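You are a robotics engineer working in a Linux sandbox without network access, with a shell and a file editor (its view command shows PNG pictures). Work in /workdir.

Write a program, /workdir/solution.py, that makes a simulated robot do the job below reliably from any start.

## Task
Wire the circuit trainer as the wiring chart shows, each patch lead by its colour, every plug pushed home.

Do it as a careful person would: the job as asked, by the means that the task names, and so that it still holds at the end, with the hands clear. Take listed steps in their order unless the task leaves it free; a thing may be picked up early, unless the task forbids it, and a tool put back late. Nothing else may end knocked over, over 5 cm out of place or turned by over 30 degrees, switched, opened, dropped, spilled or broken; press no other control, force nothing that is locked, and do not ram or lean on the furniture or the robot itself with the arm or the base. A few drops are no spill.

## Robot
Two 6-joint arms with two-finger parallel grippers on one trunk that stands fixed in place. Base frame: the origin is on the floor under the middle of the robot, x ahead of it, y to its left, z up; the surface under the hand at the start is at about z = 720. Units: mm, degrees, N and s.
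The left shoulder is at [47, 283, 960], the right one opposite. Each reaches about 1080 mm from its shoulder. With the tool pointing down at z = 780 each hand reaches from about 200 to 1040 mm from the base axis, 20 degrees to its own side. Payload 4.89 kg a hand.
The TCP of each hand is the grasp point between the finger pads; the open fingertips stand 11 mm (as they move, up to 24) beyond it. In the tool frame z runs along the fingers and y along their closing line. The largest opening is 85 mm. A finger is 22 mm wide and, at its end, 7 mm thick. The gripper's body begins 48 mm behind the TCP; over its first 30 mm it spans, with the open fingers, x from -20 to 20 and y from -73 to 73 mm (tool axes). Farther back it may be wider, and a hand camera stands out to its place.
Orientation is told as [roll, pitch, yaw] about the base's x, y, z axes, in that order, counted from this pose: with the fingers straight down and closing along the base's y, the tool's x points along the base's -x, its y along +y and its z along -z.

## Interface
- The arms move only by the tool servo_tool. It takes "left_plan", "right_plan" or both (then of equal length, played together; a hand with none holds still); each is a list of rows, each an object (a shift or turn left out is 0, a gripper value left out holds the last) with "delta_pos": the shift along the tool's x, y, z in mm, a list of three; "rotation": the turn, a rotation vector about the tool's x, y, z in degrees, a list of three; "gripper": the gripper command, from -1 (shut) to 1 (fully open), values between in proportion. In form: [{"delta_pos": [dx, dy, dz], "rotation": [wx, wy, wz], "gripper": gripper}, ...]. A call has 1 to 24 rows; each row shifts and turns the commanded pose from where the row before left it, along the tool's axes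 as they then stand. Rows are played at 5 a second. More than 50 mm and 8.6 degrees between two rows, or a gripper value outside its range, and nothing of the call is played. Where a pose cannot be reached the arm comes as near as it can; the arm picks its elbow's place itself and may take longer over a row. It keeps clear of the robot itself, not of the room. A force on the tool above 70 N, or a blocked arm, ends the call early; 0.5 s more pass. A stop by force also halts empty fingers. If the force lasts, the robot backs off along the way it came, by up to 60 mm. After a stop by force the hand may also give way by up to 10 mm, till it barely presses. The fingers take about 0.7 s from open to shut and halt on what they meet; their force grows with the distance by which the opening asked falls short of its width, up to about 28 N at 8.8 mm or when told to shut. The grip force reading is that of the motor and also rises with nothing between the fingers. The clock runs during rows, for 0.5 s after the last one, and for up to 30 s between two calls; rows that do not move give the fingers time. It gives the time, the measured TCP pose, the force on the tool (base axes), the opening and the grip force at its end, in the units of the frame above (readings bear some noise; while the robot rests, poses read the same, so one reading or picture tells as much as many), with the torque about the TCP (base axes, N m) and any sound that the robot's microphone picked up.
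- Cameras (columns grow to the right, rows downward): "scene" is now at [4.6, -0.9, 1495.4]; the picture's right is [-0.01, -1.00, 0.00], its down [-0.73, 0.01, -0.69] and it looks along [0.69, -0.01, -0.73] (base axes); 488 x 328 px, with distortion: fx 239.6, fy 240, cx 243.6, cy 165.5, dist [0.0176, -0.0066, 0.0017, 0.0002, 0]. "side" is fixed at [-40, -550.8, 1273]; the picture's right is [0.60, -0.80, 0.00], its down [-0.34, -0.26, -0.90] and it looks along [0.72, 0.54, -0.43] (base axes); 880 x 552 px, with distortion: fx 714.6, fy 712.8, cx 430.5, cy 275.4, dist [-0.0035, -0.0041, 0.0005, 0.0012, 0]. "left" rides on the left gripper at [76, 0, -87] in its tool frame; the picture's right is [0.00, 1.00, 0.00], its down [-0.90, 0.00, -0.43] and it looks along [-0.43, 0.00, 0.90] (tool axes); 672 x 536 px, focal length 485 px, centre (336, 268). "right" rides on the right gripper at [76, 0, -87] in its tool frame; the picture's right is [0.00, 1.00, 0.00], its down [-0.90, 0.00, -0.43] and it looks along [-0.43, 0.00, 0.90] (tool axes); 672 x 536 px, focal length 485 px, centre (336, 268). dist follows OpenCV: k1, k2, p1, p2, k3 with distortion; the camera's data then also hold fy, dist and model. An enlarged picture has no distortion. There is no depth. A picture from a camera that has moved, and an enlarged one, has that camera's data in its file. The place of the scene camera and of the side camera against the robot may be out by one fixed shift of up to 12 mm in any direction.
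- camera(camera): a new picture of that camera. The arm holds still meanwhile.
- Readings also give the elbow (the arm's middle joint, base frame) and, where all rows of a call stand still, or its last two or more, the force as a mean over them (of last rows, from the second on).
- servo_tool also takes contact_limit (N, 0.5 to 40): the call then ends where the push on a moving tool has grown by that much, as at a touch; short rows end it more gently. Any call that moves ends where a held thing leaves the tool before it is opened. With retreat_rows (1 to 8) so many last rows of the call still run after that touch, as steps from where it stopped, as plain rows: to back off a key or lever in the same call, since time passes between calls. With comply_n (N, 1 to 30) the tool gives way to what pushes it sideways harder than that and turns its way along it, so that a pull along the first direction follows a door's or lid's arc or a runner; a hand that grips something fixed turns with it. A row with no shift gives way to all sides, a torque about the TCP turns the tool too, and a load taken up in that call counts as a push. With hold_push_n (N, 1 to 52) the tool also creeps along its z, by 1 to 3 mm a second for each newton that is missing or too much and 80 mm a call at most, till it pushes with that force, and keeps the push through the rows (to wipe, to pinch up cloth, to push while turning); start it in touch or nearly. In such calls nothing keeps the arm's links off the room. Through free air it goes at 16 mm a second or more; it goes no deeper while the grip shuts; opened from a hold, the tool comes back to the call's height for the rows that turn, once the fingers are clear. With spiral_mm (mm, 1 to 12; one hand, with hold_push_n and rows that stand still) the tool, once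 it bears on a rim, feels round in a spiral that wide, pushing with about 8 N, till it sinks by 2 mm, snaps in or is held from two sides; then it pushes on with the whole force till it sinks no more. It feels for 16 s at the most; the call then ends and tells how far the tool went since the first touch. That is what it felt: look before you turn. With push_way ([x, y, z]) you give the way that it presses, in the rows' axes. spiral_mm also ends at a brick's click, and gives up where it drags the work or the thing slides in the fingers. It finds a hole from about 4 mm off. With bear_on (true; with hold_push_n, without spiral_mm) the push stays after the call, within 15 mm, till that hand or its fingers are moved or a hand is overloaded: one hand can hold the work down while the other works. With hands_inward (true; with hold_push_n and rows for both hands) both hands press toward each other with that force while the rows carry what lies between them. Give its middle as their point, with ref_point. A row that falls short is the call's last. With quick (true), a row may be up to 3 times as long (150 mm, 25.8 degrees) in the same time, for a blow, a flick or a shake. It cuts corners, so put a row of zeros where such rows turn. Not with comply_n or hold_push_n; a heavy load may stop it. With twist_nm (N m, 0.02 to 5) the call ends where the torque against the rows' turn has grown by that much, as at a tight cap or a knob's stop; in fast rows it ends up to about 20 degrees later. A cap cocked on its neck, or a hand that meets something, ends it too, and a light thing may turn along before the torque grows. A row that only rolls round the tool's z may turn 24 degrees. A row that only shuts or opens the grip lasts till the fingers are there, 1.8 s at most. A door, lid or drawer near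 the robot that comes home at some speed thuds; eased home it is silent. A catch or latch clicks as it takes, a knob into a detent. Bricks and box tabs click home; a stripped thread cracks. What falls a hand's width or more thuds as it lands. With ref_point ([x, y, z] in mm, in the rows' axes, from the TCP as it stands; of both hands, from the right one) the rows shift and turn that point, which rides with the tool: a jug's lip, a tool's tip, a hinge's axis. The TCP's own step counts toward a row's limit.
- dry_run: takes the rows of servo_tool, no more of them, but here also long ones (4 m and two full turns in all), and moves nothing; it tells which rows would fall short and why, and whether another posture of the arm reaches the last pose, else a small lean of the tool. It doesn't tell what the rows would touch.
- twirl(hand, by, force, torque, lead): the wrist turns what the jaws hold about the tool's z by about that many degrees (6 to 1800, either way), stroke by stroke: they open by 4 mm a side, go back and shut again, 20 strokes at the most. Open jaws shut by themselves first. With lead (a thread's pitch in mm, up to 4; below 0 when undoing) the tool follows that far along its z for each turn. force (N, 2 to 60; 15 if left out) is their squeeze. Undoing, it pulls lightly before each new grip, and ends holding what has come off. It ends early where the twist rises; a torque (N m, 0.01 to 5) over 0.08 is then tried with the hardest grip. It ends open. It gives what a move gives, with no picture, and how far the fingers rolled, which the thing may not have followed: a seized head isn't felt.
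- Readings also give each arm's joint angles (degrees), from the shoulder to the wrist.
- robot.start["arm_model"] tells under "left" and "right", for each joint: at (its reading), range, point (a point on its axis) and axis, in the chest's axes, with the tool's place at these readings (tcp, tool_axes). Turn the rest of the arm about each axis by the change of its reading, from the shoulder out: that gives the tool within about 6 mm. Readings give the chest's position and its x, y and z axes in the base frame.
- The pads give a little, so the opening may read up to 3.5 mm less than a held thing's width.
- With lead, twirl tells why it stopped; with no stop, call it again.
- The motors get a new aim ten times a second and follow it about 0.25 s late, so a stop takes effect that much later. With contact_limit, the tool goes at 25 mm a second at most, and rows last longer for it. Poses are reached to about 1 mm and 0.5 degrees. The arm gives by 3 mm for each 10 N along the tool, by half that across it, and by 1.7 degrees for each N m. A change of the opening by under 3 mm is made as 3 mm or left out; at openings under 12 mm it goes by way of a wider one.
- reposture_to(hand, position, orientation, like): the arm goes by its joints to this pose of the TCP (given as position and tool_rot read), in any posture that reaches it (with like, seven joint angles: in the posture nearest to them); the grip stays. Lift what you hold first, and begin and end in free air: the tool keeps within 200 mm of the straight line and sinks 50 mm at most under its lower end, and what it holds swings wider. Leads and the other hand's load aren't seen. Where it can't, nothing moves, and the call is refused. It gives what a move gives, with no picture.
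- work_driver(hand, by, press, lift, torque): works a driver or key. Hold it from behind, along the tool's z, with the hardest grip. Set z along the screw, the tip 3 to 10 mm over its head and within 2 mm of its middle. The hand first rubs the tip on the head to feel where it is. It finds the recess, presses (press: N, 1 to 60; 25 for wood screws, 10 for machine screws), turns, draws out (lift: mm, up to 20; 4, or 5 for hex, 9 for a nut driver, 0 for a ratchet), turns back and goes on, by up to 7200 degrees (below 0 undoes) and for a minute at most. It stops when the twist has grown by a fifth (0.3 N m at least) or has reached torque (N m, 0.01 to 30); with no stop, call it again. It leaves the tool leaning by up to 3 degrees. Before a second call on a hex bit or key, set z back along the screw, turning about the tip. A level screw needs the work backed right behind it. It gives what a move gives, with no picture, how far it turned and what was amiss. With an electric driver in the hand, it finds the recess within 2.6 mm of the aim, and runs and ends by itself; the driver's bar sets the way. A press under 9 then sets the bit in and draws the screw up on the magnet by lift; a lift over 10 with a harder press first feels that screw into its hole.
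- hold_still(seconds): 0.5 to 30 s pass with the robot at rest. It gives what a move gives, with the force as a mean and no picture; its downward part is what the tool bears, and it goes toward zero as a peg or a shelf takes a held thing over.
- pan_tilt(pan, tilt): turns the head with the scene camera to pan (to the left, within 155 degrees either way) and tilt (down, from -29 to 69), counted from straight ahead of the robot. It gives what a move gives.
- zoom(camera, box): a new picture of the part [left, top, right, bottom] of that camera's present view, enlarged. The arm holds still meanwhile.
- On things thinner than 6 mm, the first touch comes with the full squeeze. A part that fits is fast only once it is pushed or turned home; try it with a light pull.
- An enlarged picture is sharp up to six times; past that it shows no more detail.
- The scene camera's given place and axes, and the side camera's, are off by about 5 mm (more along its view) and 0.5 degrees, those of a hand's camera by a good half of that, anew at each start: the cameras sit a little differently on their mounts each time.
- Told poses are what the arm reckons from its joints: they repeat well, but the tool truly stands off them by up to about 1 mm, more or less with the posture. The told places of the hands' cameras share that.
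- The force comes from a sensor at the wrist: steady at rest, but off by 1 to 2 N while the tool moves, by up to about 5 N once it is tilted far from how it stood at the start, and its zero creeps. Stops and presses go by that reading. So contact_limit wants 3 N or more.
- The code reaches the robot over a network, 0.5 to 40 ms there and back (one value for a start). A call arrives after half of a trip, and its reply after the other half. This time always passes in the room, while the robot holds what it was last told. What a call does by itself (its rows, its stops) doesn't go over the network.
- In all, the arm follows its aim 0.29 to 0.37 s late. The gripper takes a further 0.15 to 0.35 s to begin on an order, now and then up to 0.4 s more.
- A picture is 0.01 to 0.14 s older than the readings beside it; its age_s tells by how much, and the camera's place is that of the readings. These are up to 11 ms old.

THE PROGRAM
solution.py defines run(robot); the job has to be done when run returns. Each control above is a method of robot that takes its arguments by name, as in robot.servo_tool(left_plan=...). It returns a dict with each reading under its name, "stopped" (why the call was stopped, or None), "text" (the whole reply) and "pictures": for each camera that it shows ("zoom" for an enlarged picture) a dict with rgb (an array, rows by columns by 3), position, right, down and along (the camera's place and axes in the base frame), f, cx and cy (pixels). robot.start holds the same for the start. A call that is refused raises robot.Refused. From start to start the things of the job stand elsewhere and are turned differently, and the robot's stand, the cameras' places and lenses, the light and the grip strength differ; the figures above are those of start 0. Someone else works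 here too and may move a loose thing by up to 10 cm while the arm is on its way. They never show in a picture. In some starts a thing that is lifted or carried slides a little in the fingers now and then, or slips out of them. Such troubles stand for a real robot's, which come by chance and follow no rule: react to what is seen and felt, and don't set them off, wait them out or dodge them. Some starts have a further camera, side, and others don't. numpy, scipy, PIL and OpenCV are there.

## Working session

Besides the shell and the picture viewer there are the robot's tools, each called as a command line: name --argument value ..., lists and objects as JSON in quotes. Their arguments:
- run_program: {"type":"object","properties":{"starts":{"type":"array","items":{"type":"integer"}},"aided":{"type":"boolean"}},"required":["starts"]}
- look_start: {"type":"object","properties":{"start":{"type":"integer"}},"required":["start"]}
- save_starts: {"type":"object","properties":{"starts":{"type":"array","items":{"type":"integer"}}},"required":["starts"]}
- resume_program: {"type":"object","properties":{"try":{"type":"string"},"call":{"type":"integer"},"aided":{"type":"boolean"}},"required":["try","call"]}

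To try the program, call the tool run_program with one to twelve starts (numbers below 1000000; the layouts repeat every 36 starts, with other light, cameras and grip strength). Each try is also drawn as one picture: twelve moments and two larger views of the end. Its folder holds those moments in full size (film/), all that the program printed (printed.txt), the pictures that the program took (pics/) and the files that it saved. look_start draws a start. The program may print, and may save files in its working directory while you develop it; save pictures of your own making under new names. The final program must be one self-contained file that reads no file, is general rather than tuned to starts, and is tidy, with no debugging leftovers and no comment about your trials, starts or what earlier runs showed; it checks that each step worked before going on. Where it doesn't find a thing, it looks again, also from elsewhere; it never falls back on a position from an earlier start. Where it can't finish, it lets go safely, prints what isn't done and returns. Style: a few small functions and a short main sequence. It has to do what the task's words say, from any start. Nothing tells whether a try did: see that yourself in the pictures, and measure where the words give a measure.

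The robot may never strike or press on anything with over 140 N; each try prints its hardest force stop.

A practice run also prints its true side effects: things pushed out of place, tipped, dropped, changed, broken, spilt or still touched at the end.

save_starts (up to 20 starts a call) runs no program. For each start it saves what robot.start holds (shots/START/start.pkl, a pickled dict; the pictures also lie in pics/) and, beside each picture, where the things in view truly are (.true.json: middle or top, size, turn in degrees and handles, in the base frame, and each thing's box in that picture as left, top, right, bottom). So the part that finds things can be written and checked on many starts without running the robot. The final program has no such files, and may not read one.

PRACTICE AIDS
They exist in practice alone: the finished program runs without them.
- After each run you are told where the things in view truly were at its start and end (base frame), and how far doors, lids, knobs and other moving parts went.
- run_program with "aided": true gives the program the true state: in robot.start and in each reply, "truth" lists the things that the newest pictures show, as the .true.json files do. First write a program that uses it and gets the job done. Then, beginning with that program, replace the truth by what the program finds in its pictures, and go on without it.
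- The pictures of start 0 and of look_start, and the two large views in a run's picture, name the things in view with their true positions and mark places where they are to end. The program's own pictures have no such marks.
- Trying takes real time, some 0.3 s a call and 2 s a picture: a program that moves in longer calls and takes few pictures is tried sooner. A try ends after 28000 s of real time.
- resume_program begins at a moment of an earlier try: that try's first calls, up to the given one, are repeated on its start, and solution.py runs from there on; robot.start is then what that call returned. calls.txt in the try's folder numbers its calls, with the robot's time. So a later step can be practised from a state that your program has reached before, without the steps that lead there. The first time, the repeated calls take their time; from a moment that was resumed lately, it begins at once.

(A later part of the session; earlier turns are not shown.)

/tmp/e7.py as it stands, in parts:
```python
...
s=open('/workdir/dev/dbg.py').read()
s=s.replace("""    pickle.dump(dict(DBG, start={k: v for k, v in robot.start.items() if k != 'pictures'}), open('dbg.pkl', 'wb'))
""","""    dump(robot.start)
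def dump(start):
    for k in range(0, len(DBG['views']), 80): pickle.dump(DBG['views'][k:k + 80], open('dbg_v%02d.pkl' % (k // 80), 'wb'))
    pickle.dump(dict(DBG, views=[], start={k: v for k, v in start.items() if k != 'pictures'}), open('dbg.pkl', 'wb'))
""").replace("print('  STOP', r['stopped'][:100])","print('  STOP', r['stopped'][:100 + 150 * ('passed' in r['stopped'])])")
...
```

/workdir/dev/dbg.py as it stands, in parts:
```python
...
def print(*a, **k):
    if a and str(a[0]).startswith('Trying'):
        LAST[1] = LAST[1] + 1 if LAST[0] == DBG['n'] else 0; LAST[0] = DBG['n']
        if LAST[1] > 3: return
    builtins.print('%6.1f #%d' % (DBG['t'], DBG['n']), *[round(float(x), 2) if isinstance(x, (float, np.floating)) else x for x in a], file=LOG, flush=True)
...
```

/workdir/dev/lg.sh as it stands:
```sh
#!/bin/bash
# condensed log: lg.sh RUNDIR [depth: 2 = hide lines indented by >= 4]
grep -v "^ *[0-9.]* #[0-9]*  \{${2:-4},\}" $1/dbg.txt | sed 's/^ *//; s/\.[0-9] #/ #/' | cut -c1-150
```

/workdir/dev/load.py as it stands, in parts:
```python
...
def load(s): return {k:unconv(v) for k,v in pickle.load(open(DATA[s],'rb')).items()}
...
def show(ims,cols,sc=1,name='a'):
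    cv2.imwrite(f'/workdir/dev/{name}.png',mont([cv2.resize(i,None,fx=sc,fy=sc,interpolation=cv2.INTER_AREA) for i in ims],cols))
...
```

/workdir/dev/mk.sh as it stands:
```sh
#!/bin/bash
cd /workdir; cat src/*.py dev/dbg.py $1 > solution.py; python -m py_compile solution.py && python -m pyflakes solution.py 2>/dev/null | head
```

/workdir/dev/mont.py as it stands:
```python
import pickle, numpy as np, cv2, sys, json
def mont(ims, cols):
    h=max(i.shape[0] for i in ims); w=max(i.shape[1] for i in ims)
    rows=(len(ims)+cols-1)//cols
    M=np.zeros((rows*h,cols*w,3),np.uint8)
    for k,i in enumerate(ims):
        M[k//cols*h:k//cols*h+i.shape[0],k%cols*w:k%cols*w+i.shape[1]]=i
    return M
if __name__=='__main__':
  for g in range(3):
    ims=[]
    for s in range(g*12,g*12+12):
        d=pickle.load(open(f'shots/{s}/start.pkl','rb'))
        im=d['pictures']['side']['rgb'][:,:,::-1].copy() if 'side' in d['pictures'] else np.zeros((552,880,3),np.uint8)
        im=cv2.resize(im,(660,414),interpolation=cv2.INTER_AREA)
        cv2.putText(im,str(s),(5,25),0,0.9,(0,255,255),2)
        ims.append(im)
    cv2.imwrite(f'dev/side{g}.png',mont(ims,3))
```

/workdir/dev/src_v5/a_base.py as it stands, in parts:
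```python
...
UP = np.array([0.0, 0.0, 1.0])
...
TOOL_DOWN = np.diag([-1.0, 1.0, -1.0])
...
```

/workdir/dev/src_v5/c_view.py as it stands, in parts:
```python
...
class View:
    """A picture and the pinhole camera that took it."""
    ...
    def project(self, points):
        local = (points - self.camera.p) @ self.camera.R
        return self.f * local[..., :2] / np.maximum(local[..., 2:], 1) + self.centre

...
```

```bash
cd /workdir && cp -r src dev/src_v6; cat > dev/sum.sh <<'EOF'
#!/bin/bash
for d in /workdir/runs/$1_*; do f=$d/dbg.txt; echo "${d##*start}: $(grep -c Trying $f) retries; $(grep -o 'All leads.*\|Not done.*' $f) $(grep -c thud $f) thuds, $(grep -c 'left the tool; the' $f) slips, $(grep -c UNHOOK $f) unhooks, $(grep -c 'laid at' $f) laid; $(grep PANEL $f | tail -1 | grep -o 'slid.*'); pecks $(grep 'set in' $f | awk '{printf "%s ", $7}')"; done
cat /workdir/runs/$1_*/dbg.txt | grep Trying | cut -d: -f2 | cut -c1-70 | sort | uniq -c
EOF
chmod +x dev/sum.sh; dev/sum.sh 039; grep -B6 "passed its limit" runs/039_start82/dbg.txt | cut -c1-130; for s in 124 81; do echo == $s; dev/lg.sh runs/039_start$s | grep -v "v[0-9]*+[0-9] @[-0-9,]* *$" | cut -c1-130 | grep -B14 -m1 slid; done
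```

```text
113: 2 retries; All leads are wired. 0 thuds, 0 slips, 0 unhooks, 6 laid; ; pecks 9 1 1 1 1 1 1 2 
124: 4 retries; All leads are wired. 1 thuds, 0 slips, 1 unhooks, 8 laid; slid -11,-11,-4; pecks 6 1 1 1 1 1 1 1 
143: 0 retries; All leads are wired. 0 thuds, 0 slips, 0 unhooks, 5 laid; ; pecks 8 6 1 1 1 4 1 2 
144: 3 retries; All leads are wired. 0 thuds, 0 slips, 0 unhooks, 3 laid; ; pecks 1 5 14 1 1 1 1 1 1 
180: 4 retries; All leads are wired. 0 thuds, 0 slips, 0 unhooks, 4 laid; ; pecks 1 2 2 2 1 4 1 1 
79: 1 retries; All leads are wired. 0 thuds, 0 slips, 0 unhooks, 4 laid; ; pecks 1 2 2 1 1 1 1 1 
80: 1 retries; All leads are wired. 0 thuds, 0 slips, 0 unhooks, 4 laid; ; pecks 1 1 3 2 1 1 1 1 1 
81: 4 retries; All leads are wired. 1 thuds, 0 slips, 0 unhooks, 8 laid; slid -4,12,-1; pecks 1 2 1 1 1 1 1 1 1 
82: 0 retries; All leads are wired. 0 thuds, 0 slips, 0 unhooks, 4 laid; ; pecks 3 3 1 1 1 2 1 1 
83: 2 retries; All leads are wired. 0 thuds, 4 slips, 0 unhooks, 5 laid; ; pecks 1 4 8 2 1 1 1 1 
84: 1 retries; All leads are wired. 0 thuds, 2 slips, 0 unhooks, 2 laid; ; pecks 1 2 8 1 1 1 2 5 
85: 2 retries; All leads are wired. 0 thuds, 0 slips, 0 unhooks, 5 laid; ; pecks 11 1 1 1 1 2 1 2 2 
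      9  the fingers did not close on the plug
      3  the fingers met something on their way to the plug
      1  the left hand did not arrive (stopped in row 1 (left hand)
      1  the left hand did not arrive (stopped in row 3 (left hand)
      1  the left hand was stopped in row 5 (left hand)
      1  the plug did not go home in socket 13
      1  the plug did not go home in socket 96
      1  the plug did not go home in socket A1
      1  the plug did not go home in socket N
      2  the right hand did not arrive (stopped in row 1 (right hand)
      1  the right hand did not arrive (stopped in row 2 (right hand)
      1  the right hand was stopped in row 5 (right hand)
      1  the right hand was stopped in row 7 (right hand)
 786.2 #509     look e137 v100 [-0.   0.   0.3] ang 2 s0.84 
 791.5 #511       force [ 1.2 -3.7  0. ] z -78.5 w 12.9
 813.4 #520     look e138 v101 [0.2 0.  0.7] ang 1 s0.79 
 829.6 #527       heard : snap
 829.6 #527   set in 14 pecks 2 at 0.5 -0.0 depth 13.9 boot -10,1,-0
 836.9 #531       force [-0.9 -0.7 -1. ] z 56.6 w 0.0
 843.9 #534   STOP stopped in row 11 (right hand): the force on the tool passed its limit at 78 N (the readings are from after the
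--
1222.0 #748       force [-3.7 -0.1 25.7] z 0.2 w 0.0
1223.3 #749       force [-3.3 -1.1 31.4] z 0.1 w 0.0
1236.7 #754       force [-2.8 -1.3 14.3] z 0.3 w 0.0
1238.0 #755       force [-2.8 -0.9 20.1] z 0.2 w 0.0
1239.2 #756       force [-3.9 -1.4 26.4] z 0.2 w 0.0
1240.5 #757       force [-2.8 -1.9 32.1] z 0.1 w 0.0
1253.5 #762   STOP stopped in row 11 (right hand): the force on the tool passed its limit at 92 N (the readings are from after the
== 124
799 #515 Trying again: the right hand did not arrive (stopped in row 2 (right hand): the force on the tool changed by as much as w
820 #532 e155 PANEL v101 home 13 95 96 L  PROUD A1 cov 14:1 
857 #551 e164 PANEL v105 home 13 95 96 A1 L   cov 14:1 
868 #563 e173 yellow v109+4 @-58,-234 -37,-210,-37 pin -7,-7,0 s0.76 
868 #564 e175 PLAN r yellow -37,-210,-37 -> None slack 70 cost 18.4/5.4 tilt 47
895 #574   laid at -101,-281,-3 tilt 46
912 #590 e177 yellow v113+4 @-83,-282 -71,-226,-36 pin -8,-6,1 s0.72 
912 #591 e179 PLAN r yellow -71,-226,-36 -> None lean -105 cost 17.3/1.8 tilt 11
957 #612   laid at -99,-300,-14 tilt 14
972 #622   heard : thud
977 #629 e182 yellow v118+4 @-114,-301 -91,-339,-22 pin 8,-5,2 s0.54 
986 #640 e184 yellow v118+7 @-91,-339 -91,-339,-22 pin 8,-5,2 s0.67 
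986 #642 e186 PLAN r yellow -91,-339,-22 -> 14 lean 59 cost 12.5/10.2 tilt 50
1003 #649 Trying again: the fingers did not close on the plug
1023 #664 e188 PANEL v126 home 13 95 96 A1 L   cov 14:5 slid -11,-12,-4
== 81
420 #274 e74 red v55+4 @-88,302 -78,290,-38 pin 7,7,-0 s0.83 
420 #275 e76 PLAN l red -78,290,-38 -> 95 lean 29 cost 3.2/1.9 tilt 60
469 #295   set in 95 pecks 1 at 1.6 -0.1 depth 14.1 boot -0,10,0
499 #317 e81 PANEL v61 home 13 95 96 L   cov N:2 
526 #343 e93 blue v69+4 @60,-290 65,-379,-40 pin -4,-8,-4 s0.92  | -2,-254,-36 pin 3,10,0 s0.84 
526 #343 e94 yellow v69+4 @60,-290 55,-195,-9 pin 0,0,-10 s0.82  | 54,-240,-9 pin -0,0,-10 s0.81 
526 #344 e96 PLAN r yellow 54,-240,-9 -> 14 lean 0 cost 0.7/0.7 tilt 1
577 #364   set in 14 pecks 1 at 0.8 0.0 depth 9.9 boot -10,1,0
608 #386 e101 PANEL v75 home 13 14 95 96 L   cov N:4 
620 #398 e110 yellow v79+4 @55,-195 54,-194,-9 pin -0,0,-10 s0.79 
620 #399 e112 PLAN r yellow 54,-194,-9 -> A1 lean 14 cost 1.5/0.8 tilt 15
662 #419   set in A1 pecks 1 at 1.2 -0.8 depth 7.8 boot -4,9,-0
690 #441 e117 PANEL v85 home 13 14 95 96 A1 L   cov N:4 
690 #441 e126 SWEEP N
734 #460 e127 PANEL v89 home 13 14 95 96 A1 L   cov N:4 slid -1,8,-1
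```

```bash
cd /workdir && awk '{n=$2; sub("#","",n); if (n+0>=735 && n+0<=795) print}' runs/039_start82/dbg.txt | grep -v "stand\|v[0-9]*+[0-9] @[-0-9,]* *$" | cut -c1-330; cat > dev/exp1.py <<'EOF'
def body(robot):
    side = 'right'; r = robot.start
    R = Rotation.from_euler("xyz", r[side + "_tool_rot"], degrees=True).as_matrix() @ TOOL_DOWN
    def go(rows, **k):
        r = robot.servo_tool(**{side + '_plan': [{'delta_pos': (R.T @ np.array(d, float)).tolist()} for d in rows]}, **k)
        print(r[side + '_position'], r[side + '_tool_rot'], r[side + '_force'], r[side + '_torque'], r[side + '_width'], r[side + '_gripper_force'], r['stopped'])
        return r
    print(r[side + '_position'], r[side + '_tool_rot'], r[side + '_force'])
    go([[0, 0, -3]] * 7)
    for k in range(14):
        r = go([[0, 0, -1]] + [[0, 0, 0]] * 6)
        if k in (2, 8) or r['stopped']:
            for cam in ('scene', 'side', side):
                try: pic = robot.camera(camera=cam)['pictures'][cam]
                except Exception: continue
                c = View(pic).project(np.array(r[side + '_position']) - 25 * UP); h = 100 if cam == side else 20
                z = robot.zoom(camera=cam, box=[int(c[0] - h), int(c[1] - h), int(c[0] + h), int(c[1] + h)])['pictures']['zoom']
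                cv2.imwrite('z_%02d_%s.png' % (k, cam), np.asarray(z['rgb'], np.uint8)[:, :, ::-1])
        if r['stopped']: print(r['text']); break
EOF
dev/mk.sh "dev/exp.py dev/exp1.py"
```

```text
1201.2 #739       force [-1.8  0.2 11.6] z 0.2 w 0.0
1202.5 #740       force [-3.3 -0.5 17.4] z 0.1 w 0.0
1203.8 #741       force [-2.7 -1.3 22.6] z 0.1 w 0.0
1219.2 #746       force [-3.1 -1.1 13.1] z 0.3 w 0.0
1220.7 #747       force [-2.5 -1.2 19.1] z 0.2 w 0.0
1222.0 #748       force [-3.7 -0.1 25.7] z 0.2 w 0.0
1223.3 #749       force [-3.3 -1.1 31.4] z 0.1 w 0.0
1236.7 #754       force [-2.8 -1.3 14.3] z 0.3 w 0.0
1238.0 #755       force [-2.8 -0.9 20.1] z 0.2 w 0.0
1239.2 #756       force [-3.9 -1.4 26.4] z 0.2 w 0.0
1240.5 #757       force [-2.8 -1.9 32.1] z 0.1 w 0.0
1253.5 #762   STOP stopped in row 11 (right hand): the force on the tool passed its limit at 92 N (the readings are from after the stop); the commanded pose is now the measured one
1257.3 #765       force [-1.   0.9 15.9] z 0.3 w 0.0
1258.6 #766       force [-2.3  0.2 22.6] z 0.2 w 0.0
1259.9 #767       force [-3.7 -1.  28.9] z 0.2 w 0.0
1261.2 #768       force [-2.9 -1.3 35.1] z 0.1 w 0.0
1269.5 #772     drift [-0.2 -0.5 -1.5]
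1272.4 #773       force [-2.6 -1.3 14.2] z 0.3 w 0.0
1273.7 #774       force [-2.3 -1.8 20.5] z 0.2 w 0.0
1275.0 #775       force [-3.8 -0.7 27. ] z 0.2 w 0.0
1276.3 #776       force [-5.4 -0.7 33.5] z 0.1 w 0.0
1294.6 #781       force [-2.7  0.7 13.3] z 0.7 w 0.0
1295.9 #782       force [-2.3 -0.6 16.8] z 0.2 w 0.0
1297.2 #783       force [-3.5 -1.4 22.6] z 0.2 w 0.0
1298.5 #784       force [-3.1 -2.5 28.3] z 0.2 w 0.0
1299.8 #785       force [-3.5 -1.9 34. ] z 0.1 w 0.0
1315.2 #789     drift [-0.8 -0.3  1.9]
1318.2 #790       force [-3.5 -1.5 14.5] z 0.2 w 0.0
1319.5 #791       force [-3.2 -1.8 21.1] z 0.2 w 0.0
1320.8 #792       force [-4.6 -1.2 27.8] z 0.1 w 0.0
```

resume_program --try "039_start82" --call 533

```text
start 82: the program ran to its end; ended at 873 s after 27 calls; force stops 0; side effects: wr yellow b is still touched; wr yellow lead is still touched; picture: runs/040_start82/film.png
truly, at the start (base frame, mm): red patch lead middle [629.0, 447.0, 731.0]; red patch plug middle [689.0, 432.0, 735.0], turned 28.0 degrees; red patch plug middle [669.0, 356.0, 757.0], turned -90.0 degrees; black patch lead middle [712.0, 250.0, 736.0]; black patch plug middle [759.0, 262.0, 726.0], turned 28.0 degrees; black patch plug middle [765.0, 173.0, 728.0], turned 5.0 degrees; yellow patch lead middle [652.0, -201.0, 750.0]; yellow patch plug middle [672.0, -129.0, 757.0], turned -90.0 degrees; yellow patch plug middle [714.0, -198.0, 735.0], turned 100.0 degrees; blue patch lead middle [598.0, -287.0, 736.0]; blue patch plug middle [672.0, -224.0, 757.0], turned -90.0 degrees; blue patch plug middle [705.0, -331.0, 726.0], turned -54.0 degrees; circuit trainer middle [616.0, 65.0, 778.0], turned -90.0 degrees; trainer kit board middle [561.0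, 65.0, 733.0], turned -90.0 degrees
truly, at the end (base frame, mm): red patch lead middle [603.0, 200.0, 778.0]; red patch plug middle [598.0, 120.0, 783.0], turned 72.0 degrees; red patch plug middle [597.0, 190.0, 783.0], turned -35.0 degrees; black patch lead middle [570.0, 121.0, 790.0]; black patch plug middle [554.0, 120.0, 783.0], turned -91.0 degrees; black patch plug middle [598.0, 5.0, 783.0], turned -114.0 degrees; yellow patch lead middle [589.0, -66.0, 781.0]; yellow patch plug middle [599.0, -60.0, 783.0], turned -30.0 degrees; yellow patch plug middle [555.0, 5.0, 783.0], turned -108.0 degrees; blue patch lead middle [619.0, -198.0, 749.0]; blue patch plug middle [673.0, -225.0, 757.0], turned -180.0 degrees; blue patch plug middle [651.0, -324.0, 727.0], turned -110.0 degrees; circuit trainer middle [616.0, 65.0, 778.0], turned -90.0 degrees; trainer kit board middle [561.0, 65.0, 733.0], turned -90.0 degrees; wiring chart middle [908.0, 50.0, 853.0], turned -90.0 degrees
```

```bash
cd /workdir && cut -c1-400 runs/040_start82/dbg.txt | head -24; python - <<'EOF'
exec(open('/workdir/dev/load.py').read())
ims=[cv2.resize(cv2.imread(f),(330,330)) for f in sorted(glob.glob('/workdir/runs/040_*/z_*.png'))]
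show(ims,3,1)
EOF
```

```text
   0.0 #0 [554.7, 4.5, 854.4] [0.2, 0.2, 45.2] [-0.6, -0.2, 0.9]
   0.0 #0 [554.6, 4.6, 834.0] [0.2, 0.2, 45.2] [-0.8, 0.4, 3.5] [-0.07, -0.05, 0.02] 0.0 31.3 None
   0.0 #0 [554.5, 4.5, 833.8] [0.2, 0.2, 45.2] [-1.4, -0.2, 5.7] [-0.06, -0.01, 0.01] 0.0 31.3 None
   0.0 #0 [554.4, 4.5, 833.5] [0.2, 0.2, 45.2] [-1.9, -0.7, 7.9] [-0.04, 0.0, 0.02] 0.0 31.2 None
   0.0 #0 [554.2, 4.5, 833.3] [0.2, 0.2, 45.2] [-2.2, -0.6, 9.2] [-0.08, 0.02, 0.03] 0.0 31.1 None
   0.0 #0 [554.1, 4.4, 833.0] [0.2, 0.2, 45.2] [-2.3, -0.7, 9.7] [-0.11, 0.02, 0.02] 0.0 31.1 None
   0.0 #0 [554.1, 4.4, 832.8] [0.2, 0.3, 45.2] [-2.7, -1.2, 12.0] [-0.13, 0.04, 0.01] 0.0 31.3 None
   0.0 #0 [554.1, 4.5, 832.5] [0.2, 0.2, 45.2] [-3.4, -1.6, 14.3] [-0.1, 0.05, 0.01] 0.0 31.7 None
   0.0 #0 [554.1, 4.6, 832.3] [0.1, 0.2, 45.2] [-3.8, -1.8, 16.1] [-0.11, 0.05, 0.0] 0.0 31.9 None
   0.0 #0 [554.1, 4.6, 832.3] [0.2, 0.2, 45.2] [-3.7, -2.1, 16.3] [-0.07, 0.06, -0.01] 0.0 31.1 None
   0.0 #0 [554.1, 4.6, 832.1] [0.1, 0.3, 45.2] [-4.0, -2.5, 18.6] [-0.1, 0.11, 0.01] 0.0 30.6 None
   0.0 #0 [554.1, 4.6, 832.0] [0.1, 0.3, 45.2] [-4.7, -2.3, 20.5] [-0.21, 0.11, 0.01] 0.0 31.0 None
   0.0 #0 [554.0, 4.6, 831.4] [0.2, 0.3, 45.3] [-5.1, -2.9, 22.9] [-0.09, 0.16, 0.01] 0.0 31.3 None
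   0.0 #0 [554.5, 4.2, 830.9] [0.1, 0.2, 45.2] [-5.9, -3.0, 22.9] [-0.13, 0.05, 0.0] 0.0 33.9 None
   0.0 #0 [554.6, 4.3, 830.9] [0.1, 0.2, 45.2] [-6.0, -3.4, 25.9] [-0.14, 0.12, 0.02] 0.0 33.7 None
   0.0 #0 [554.6, 4.4, 830.9] [0.1, 0.2, 45.2] [-6.9, -3.8, 27.8] [-0.15, 0.08, 0.0] 0.0 33.9 None
```

View /workdir/dev/a.png

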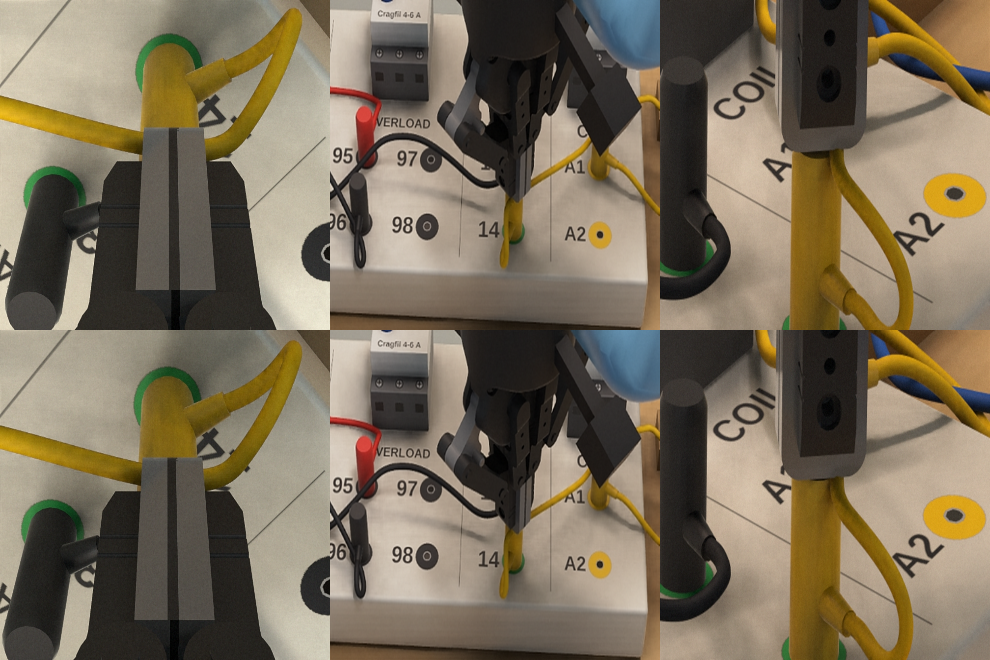

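```bash
cd /workdir && cat > dev/t_q.py <<'EOF'
import glob,re,pickle
for d in sorted(glob.glob('/workdir/runs/0[23][5690]_*')):
    if not d.split('/')[-1][:3] in ('026','035','039'): continue
    D=pickle.load(open(d+'/dbg.pkl','rb'))
    s=''
    for l in open(d+'/dbg.txt'):
        if 'heard' in l: s+=''.join({'snap':'s','pop':'P','thud':'T'}.get(w,'?'+w) for w in re.findall(r'[a-z]+',l.split('heard')[1]))
        elif 'set in' in l: s+='[%s]'%l.split()[4]
        elif 'PANEL' in l: s+=' '
        elif 'did not go home' in l: s+='X'
    print(d.split('/')[-1],re.sub(' +',' ',s))
EOF
python dev/t_q.py
```

```text
026_start61  s[96] s[13] [L]s [95]s s[14] [A1]s [A2]s [N]s 
026_start62  [96]s [13]s s[L] [95]s [14]s [A1]s [A2]s [N]s Traceback (most recent call last):
  File "/workdir/dev/t_q.py", line 4, in <module>
    D=pickle.load(open(d+'/dbg.pkl','rb'))
                  ~~~~^^^^^^^^^^^^^^^^^^^
FileNotFoundError: [Errno 2] No such file or directory: '/workdir/runs/026_start63/dbg.pkl'
```

```bash
cd /workdir && sed -i '/D=pickle/d' dev/t_q.py && python dev/t_q.py; grep -h heard runs/03[59]_*/dbg.txt | sed 's/.*heard//' | sort | uniq -c
```

```text
026_start61  s[96] s[13] [L]s [95]s s[14] [A1]s [A2]s [N]s 
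026_start62  [96]s [13]s s[L] [95]s [14]s [A1]s [A2]s [N]s 
026_start63  s[96] [13]s [L]s s[14] [A1]s [A2]s [N]s 
026_start64  [96]s [13]s [L]s [95]s [A1]s s[14] [A2]s s[N] 
026_start65  [96]s [13]s s[L] [95]s [14]s [A1]s [A2]s [N]s 
026_start66  [96]s [13]s [95]s s[L] s[A1] [14]s [A2]s [N]s 
026_start67  [96]s [13]s [L]s [95]s s[14] [A1]s s[A2] [N] s 
026_start68  s[96] s[13] s[L] s[95] [14]s [A1]s [A2]s [N]s Ps[14] 
026_start69  s[96] [13]s [L]s [95]s s[A1] [14]s [A2]s [N]s 
026_start70  [13]s s[96] [L]s [95]s [14]s s[A1] [A2]s [N]s 
026_start71  [96]s [13]s s[L] [95]s [A1]s [14]s s[A2] s[N] 
026_start72  [96]s s[13] [L]s [95]s s[14] [A2]s s[N] 
035_start104  [96]s s[13] [L]s [95]s [14]s [A1]s [A2]s [N]s 
035_start107  [96]s [13]s [L]s [95]s [14]s [A1]X s[A1] [A2]s [N]s 
035_start108  [96]s [13]s [L]s [95]s [14]s P [14]s s[A1] [A2]s [N]s 
035_start73  s[96] s[13] s[L] [95]s [14]s s[A1] s[A2] s[N] 
035_start74  s[96] [13]s [L]s [95]s [14]s s[A2] [N]s [A1]s 
035_start75  s[96] [13]s [L]s s[95] s[14] [A1]s [A2]s [N]s 
035_start76  s[96] [13]s [L]s [95]s [A1]s [14]s [A2]s [N]s 
035_start77  T [96]s [13]s s[L] s[95] [14]s s[A1] [A2]s [N]s 
035_start78  [96]s [13]s s[L] [95]s [14]s [A1]s [A2]s [N]s 
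035_start88  [96]X [96]s [13]X [L]s [95]s s[14] [A1]s [A2]s [N]s [13]s 
035_start91  [96]s [13]s [L]s [95]s [14]s [A1]s s[A2] s[N] 
035_start99  [96]s [13]s [L]s [95]s [14]s [A1]s [A2]s [N]s P[14]s 
039_start113  [96]s s[13] [L]s s[95] [14]s s[A1] [A2]s [N]s 
039_start124  [96]s [13]s [L]s [95]s s[A1] T s[A2] [N]s [14]s 
039_start143  s[96] s[13] s[L] [95]s [14]s [A1]s [A2]s s[N] 
039_start144  [96]s [13]s [L]s [95]s [14]s [A1]X [A1]s [A2]s [N]s 
039_start180  s[96] s[13] [L]s s[95] [14]s [A1]s [A2]s [N]s 
039_start79  [96]s [13]s [L]s [95]s [A1]s [14]s s[A2] s[N] 
039_start80  s[96] [13]X [13]s [L]s s[95] [14]s [A1]s [A2]s s[N] 
039_start81  s[96] [13]s s[L] s[95] [14]s [A1]s P [A2]s [N]s X T s[96] 
039_start82  [96]s s[13] s[L] [95]s s[A1] s[14] [A2]s [N]s 
039_start83  s[96] [13]s s[L] [95]s [14]s [A1]s s[A2] [N]s 
039_start84  s[96] [13]s [L]s [95]s [14]s [A1]s [A2]s [N]s 
039_start85  s[96] s[13] s[L] [95]s [14]s s[A1] s[A2] [N]X s[N] 
      3  : pop
    195  : snap
      3  : thud
```

```bash
cd /workdir && grep -A14 "set in N" runs/026_start67/dbg.txt | cut -c1-100; grep -B5 -A2 snap runs/026_start67/dbg.txt | tail -9 | cut -c1-100; echo; cat runs/0{26,35,39}_*/dbg.txt | grep -B1 -h snap | grep "force" | sed 's/.*\[//; s/\]//' | awk '$5<20{printf "%.0f@%.1f\n",$3,$5}' | sort -t@ -k2 -n | tr '\n' ' '; echo; cat runs/0{26,35,39}_*/dbg.txt | grep -A1 -h snap | grep "force" | sed 's/.*\[//; s/\]//' | awk '$5<20{printf "%.1f\n",$5}' | sort -n | uniq -c | tr -s ' \n' ' '; echo; cat runs/0{26,35,39}_*/dbg.txt | grep -A1 -h snap | grep "set in" | awk '{printf "%s ", $12}'; echo; dev/lg.sh runs/039_start81 | grep -v "v[0-9]*+[0-9] @[-0-9,]* *$" | cut -c1-130 | grep -A42 -m1 slid
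```

```text
 975.0 #620   set in N pecks 9 at -3.0 0.7 depth 6.5 boot -1,10,-0
 979.4 #624       force [-1.6  1.2  2.5] z -5.0 w 0.0
 980.9 #626 Trying again: the right hand did not arrive (stopped in row 4 (right hand): the force on
 995.2 #641       stand L fill 1.00 s0.83 [-0.4 -1.2 -0. ]
 995.2 #641       stand 95 fill 1.00 s0.88 [-0.4 -0.3 -0.7]
 995.2 #641       stand 13 fill 0.93 s0.86 [-0.   0.2 -0.6]
 995.2 #641       stand 96 fill 1.00 s0.85 [ 0.7 -0.  -1.8]
 995.2 #641       stand A1 fill 0.99 s0.89 [-0.9  0.9  0.1]
 995.2 #641       stand 14 fill 1.00 s0.89 [-0.2 -0.  -0.7]
 995.2 #641       stand N fill 1.00 s0.70 [ 1.7 -0.8  7.4]
 995.2 #641       stand A2 fill 1.00 s0.77 [ 0.4 -0.5  0.3]
 995.2 #641 e174 PANEL v115 home 13 14 95 96 A1 A2 L  PROUD N  
 999.9 #642       force [ 1.  -0.3  0.4] z 195.2 w 0.0
1013.3 #645       heard : snap
1013.3 #645       force [-3.7  0.6 16.4] z 0.9 w 0.0
--
 995.2 #641       stand 14 fill 1.00 s0.89 [-0.2 -0.  -0.7]
 995.2 #641       stand N fill 1.00 s0.70 [ 1.7 -0.8  7.4]
 995.2 #641       stand A2 fill 1.00 s0.77 [ 0.4 -0.5  0.3]
 995.2 #641 e174 PANEL v115 home 13 14 95 96 A1 A2 L  PROUD N  
 999.9 #642       force [ 1.  -0.3  0.4] z 195.2 w 0.0
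1013.3 #645       heard : snap
1013.3 #645       force [-3.7  0.6 16.4] z 0.9 w 0.0
1014.5 #646       force [-4.3 -1.1 23.3] z 0.7 w 0.0

26@0.7 19@0.8 28@0.8 16@1.0 40@1.0 16@1.1 15@1.2 18@1.5 35@1.5 22@1.7 18@1.8 16@1.9 28@1.9 29@1.9 17@2.0 18@2.0 16@2.1 18@2.1 18@2.2 17@2.3 18@2.3 21@2.3 24@2.3 22@2.9 20@3.2 21@3.2 20@3.3 21@3.3 22@3.3 22@3.3 19@3.4 19@3.4 20@3.4 24@3.4 25@3.4 23@3.5 23@3.5 17@3.6 18@3.6 18@3.6 19@3.6 20@3.6 21@3.6 20@3.7 20@3.7 24@3.7 24@3.7 17@3.8 18@3.8 18@3.8 19@3.8 19@3.8 19@3.8 20@3.8 21@3.8 21@3.8 22@3.8 22@3.8 19@3.9 19@3.9 20@3.9 20@3.9 20@3.9 21@3.9 21@3.9 21@3.9 21@3.9 22@3.9 22@3.9 22@3.9 26@3.9 28@3.9 28@3.9 19@4.0 19@4.0 20@4.0 21@4.0 21@4.0 22@4.0 22@4.0 24@4.0 24@4.0 19@4.1 17@4.2 18@4.2 19@4.2 19@4.2 21@4.2 22@4.2 24@4.2 29@4.2 18@4.3 19@4.3 20@4.3 24@4.3 19@4.4 20@4.4 21@4.4 22@4.4 19@4.5 22@4.5 21@4.6 23@4.6 23@4.6 26@4.6 26@4.6 21@4.7 25@4.7 24@5.0 23@5.1 27@5.1 
 1 -28.5 1 -26.9 2 -24.5 1 -24.1 1 -23.8 1 -23.4 2 -23.3 1 -22.0 1 -21.9 1 -21.6 2 -21.5 1 -21.4 2 -20.6 2 -20.0 1 -19.3 2 -19.0 1 -18.9 1 -18.4 1 -17.9 1 -17.6 2 -17.3 1 -17.2 1 -17.1 1 -17.0 2 -16.9 1 -15.7 1 -15.0 1 -13.1 1 -1.2 2 -1.0 3 -0.9 4 -0.8 11 -0.7 12 -0.6 21 -0.5 18 -0.4 15 -0.3 14 -0.2 17 -0.1 9 -0.0 8 0.0 9 0.1 7 0.2 9 0.3 10 0.4 8 0.5 3 0.6 4 0.7 5 0.8 4 0.9 3 1.0 2 1.1 1 1.2 2 1.4 
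15.0 14.3 14.3 14.2 15.0 14.0 14.5 14.8 14.1 14.8 14.3 13.5 16.7 15.1 13.8 14.8 14.6 14.9 14.2 14.0 13.4 14.6 14.1 14.0 14.3 14.5 13.8 14.4 14.7 14.5 14.6 14.7 14.2 14.6 13.9 13.9 13.9 14.5 14.8 14.8 14.9 14.4 13.9 13.1 14.2 13.8 13.9 14.2 15.0 
734 #460 e127 PANEL v89 home 13 14 95 96 A1 L   cov N:4 slid -1,8,-1
734 #460 e136 SWEEP N
764 #466 Trying again: the right hand was stopped in row 7 (right hand): the force on the tool changed by as much as was asked; th
767 #468   heard : pop
780 #481 e137 PANEL v93 home 13 14 95 A1 L  PROUD 96 cov A2:1 cov N:3 slid -2,11,-2
780 #481 e146 SWEEP N
820 #501 e147 PANEL v97 home 13 14 95 A1 L  PROUD 96  slid -2,11,-2
833 #513 e156 blue v101+4 @32,-316 65,-378,-40 pin -4,-8,-4 s0.91  | -2,-254,-37 pin 3,10,-0 s0.88 
833 #514 e158 PLAN r blue 65,-378,-40 -> A2 lean 29 cost 2.0/1.7 tilt 38
880 #531   set in A2 pecks 1 at 0.7 -0.8 depth 10.2 boot -10,1,-0
910 #552 e163 PANEL v107 home 13 14 95 A1 A2 L  PROUD 96  slid -2,11,-2
922 #564 e172 blue v111+4 @-2,-254 -13,-230,-37 pin 10,-2,0 s0.89 
922 #565 e174 PLAN r blue -13,-230,-37 -> N lean 44 cost 4.2/3.5 tilt 45
976 #585   set in N pecks 1 at 1.7 0.2 depth 8.2 boot -8,6,-0
1007 #607 e179 PANEL v117 home 13 14 95 A1 A2 L N  PROUD 96  slid -2,11,-2
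1025 #612 Trying again: the plug did not go home in socket 96
1039 #626 e188 PANEL v121 home 13 14 95 A1 A2 L N    slid -2,11,-2
1055 #640 e197 black v125+4 @-62,68 -22,105,6 pin -10,-1,0 s0.58 
1064 #650 e199 black v125+7 @-22,105 -22,105,6 pin -10,-1,0 s0.59 
1064 #651 e201 PLAN l black -22,105,6 -> None lean 150 cost 11.6/3.6 tilt 57
1097 #665   laid at -161,109,-6 tilt 40
1109 #671   heard : thud
1116 #681 e204 black v133+4 @-160,112 -107,96,-36 pin -10,-0,-1 s0.66 
1116 #682 e206 PLAN l black -107,96,-36 -> None lean -135 cost 14.9/4.4 tilt 49
1162 #702   laid at -159,112,-17 tilt 45
1180 #718 e209 black v138+4 @-159,114 -153,99,-28 pin -4,7,7 s0.59 
1189 #728 e211 black v138+7 @-153,99 -153,100,-28 pin -4,7,7 s0.62 
1189 #729 e213 PLAN l black -153,100,-28 -> None lean -180 cost 19.6/6.6 tilt 48
1222 #744   laid at -151,112,-12 tilt 58
1243 #760 e216 PANEL v146 home 13 14 95 A1 A2 L N    slid -4,11,-1
1254 #772 e225 black v150+4 @-155,118 -152,106,-32 pin -6,7,4 s0.56 
1263 #782 e227 black v150+7 @-152,106 -152,106,-32 pin -5,8,4 s0.63 
1263 #783 e229 PLAN l black -152,106,-32 -> None slack 91 cost 22.7/7.2 tilt 56
1298 #795   laid at -146,28,-4 tilt 56
1316 #811 e231 black v157+4 @-192,40 -149,67,-31 pin -9,1,4 s0.57 
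1325 #821 e233 black v157+7 @-149,67 -149,67,-31 pin -9,1,4 s0.55 
1325 #822 e235 PLAN l black -149,67,-31 -> None lean 120 cost 23.6/5.6 tilt 52
1369 #837   laid at -134,-269,-14 tilt 50
1390 #854 e238 black v165+4 @-144,-258 -89,-210,-31 pin -7,-6,4 s0.50 
1399 #864 e240 black v165+7 @-89,-210 -89,-210,-31 pin -7,-6,4 s0.57 
1399 #865 e242 PLAN r black -89,-210,-31 -> None lean 120 cost 27.9/7.4 tilt 26
1433 #880   laid at -172,-195,-11 tilt 58
1453 #896 e245 PANEL v173 home 13 14 95 A1 A2 L N    slid -4,11,-1
```

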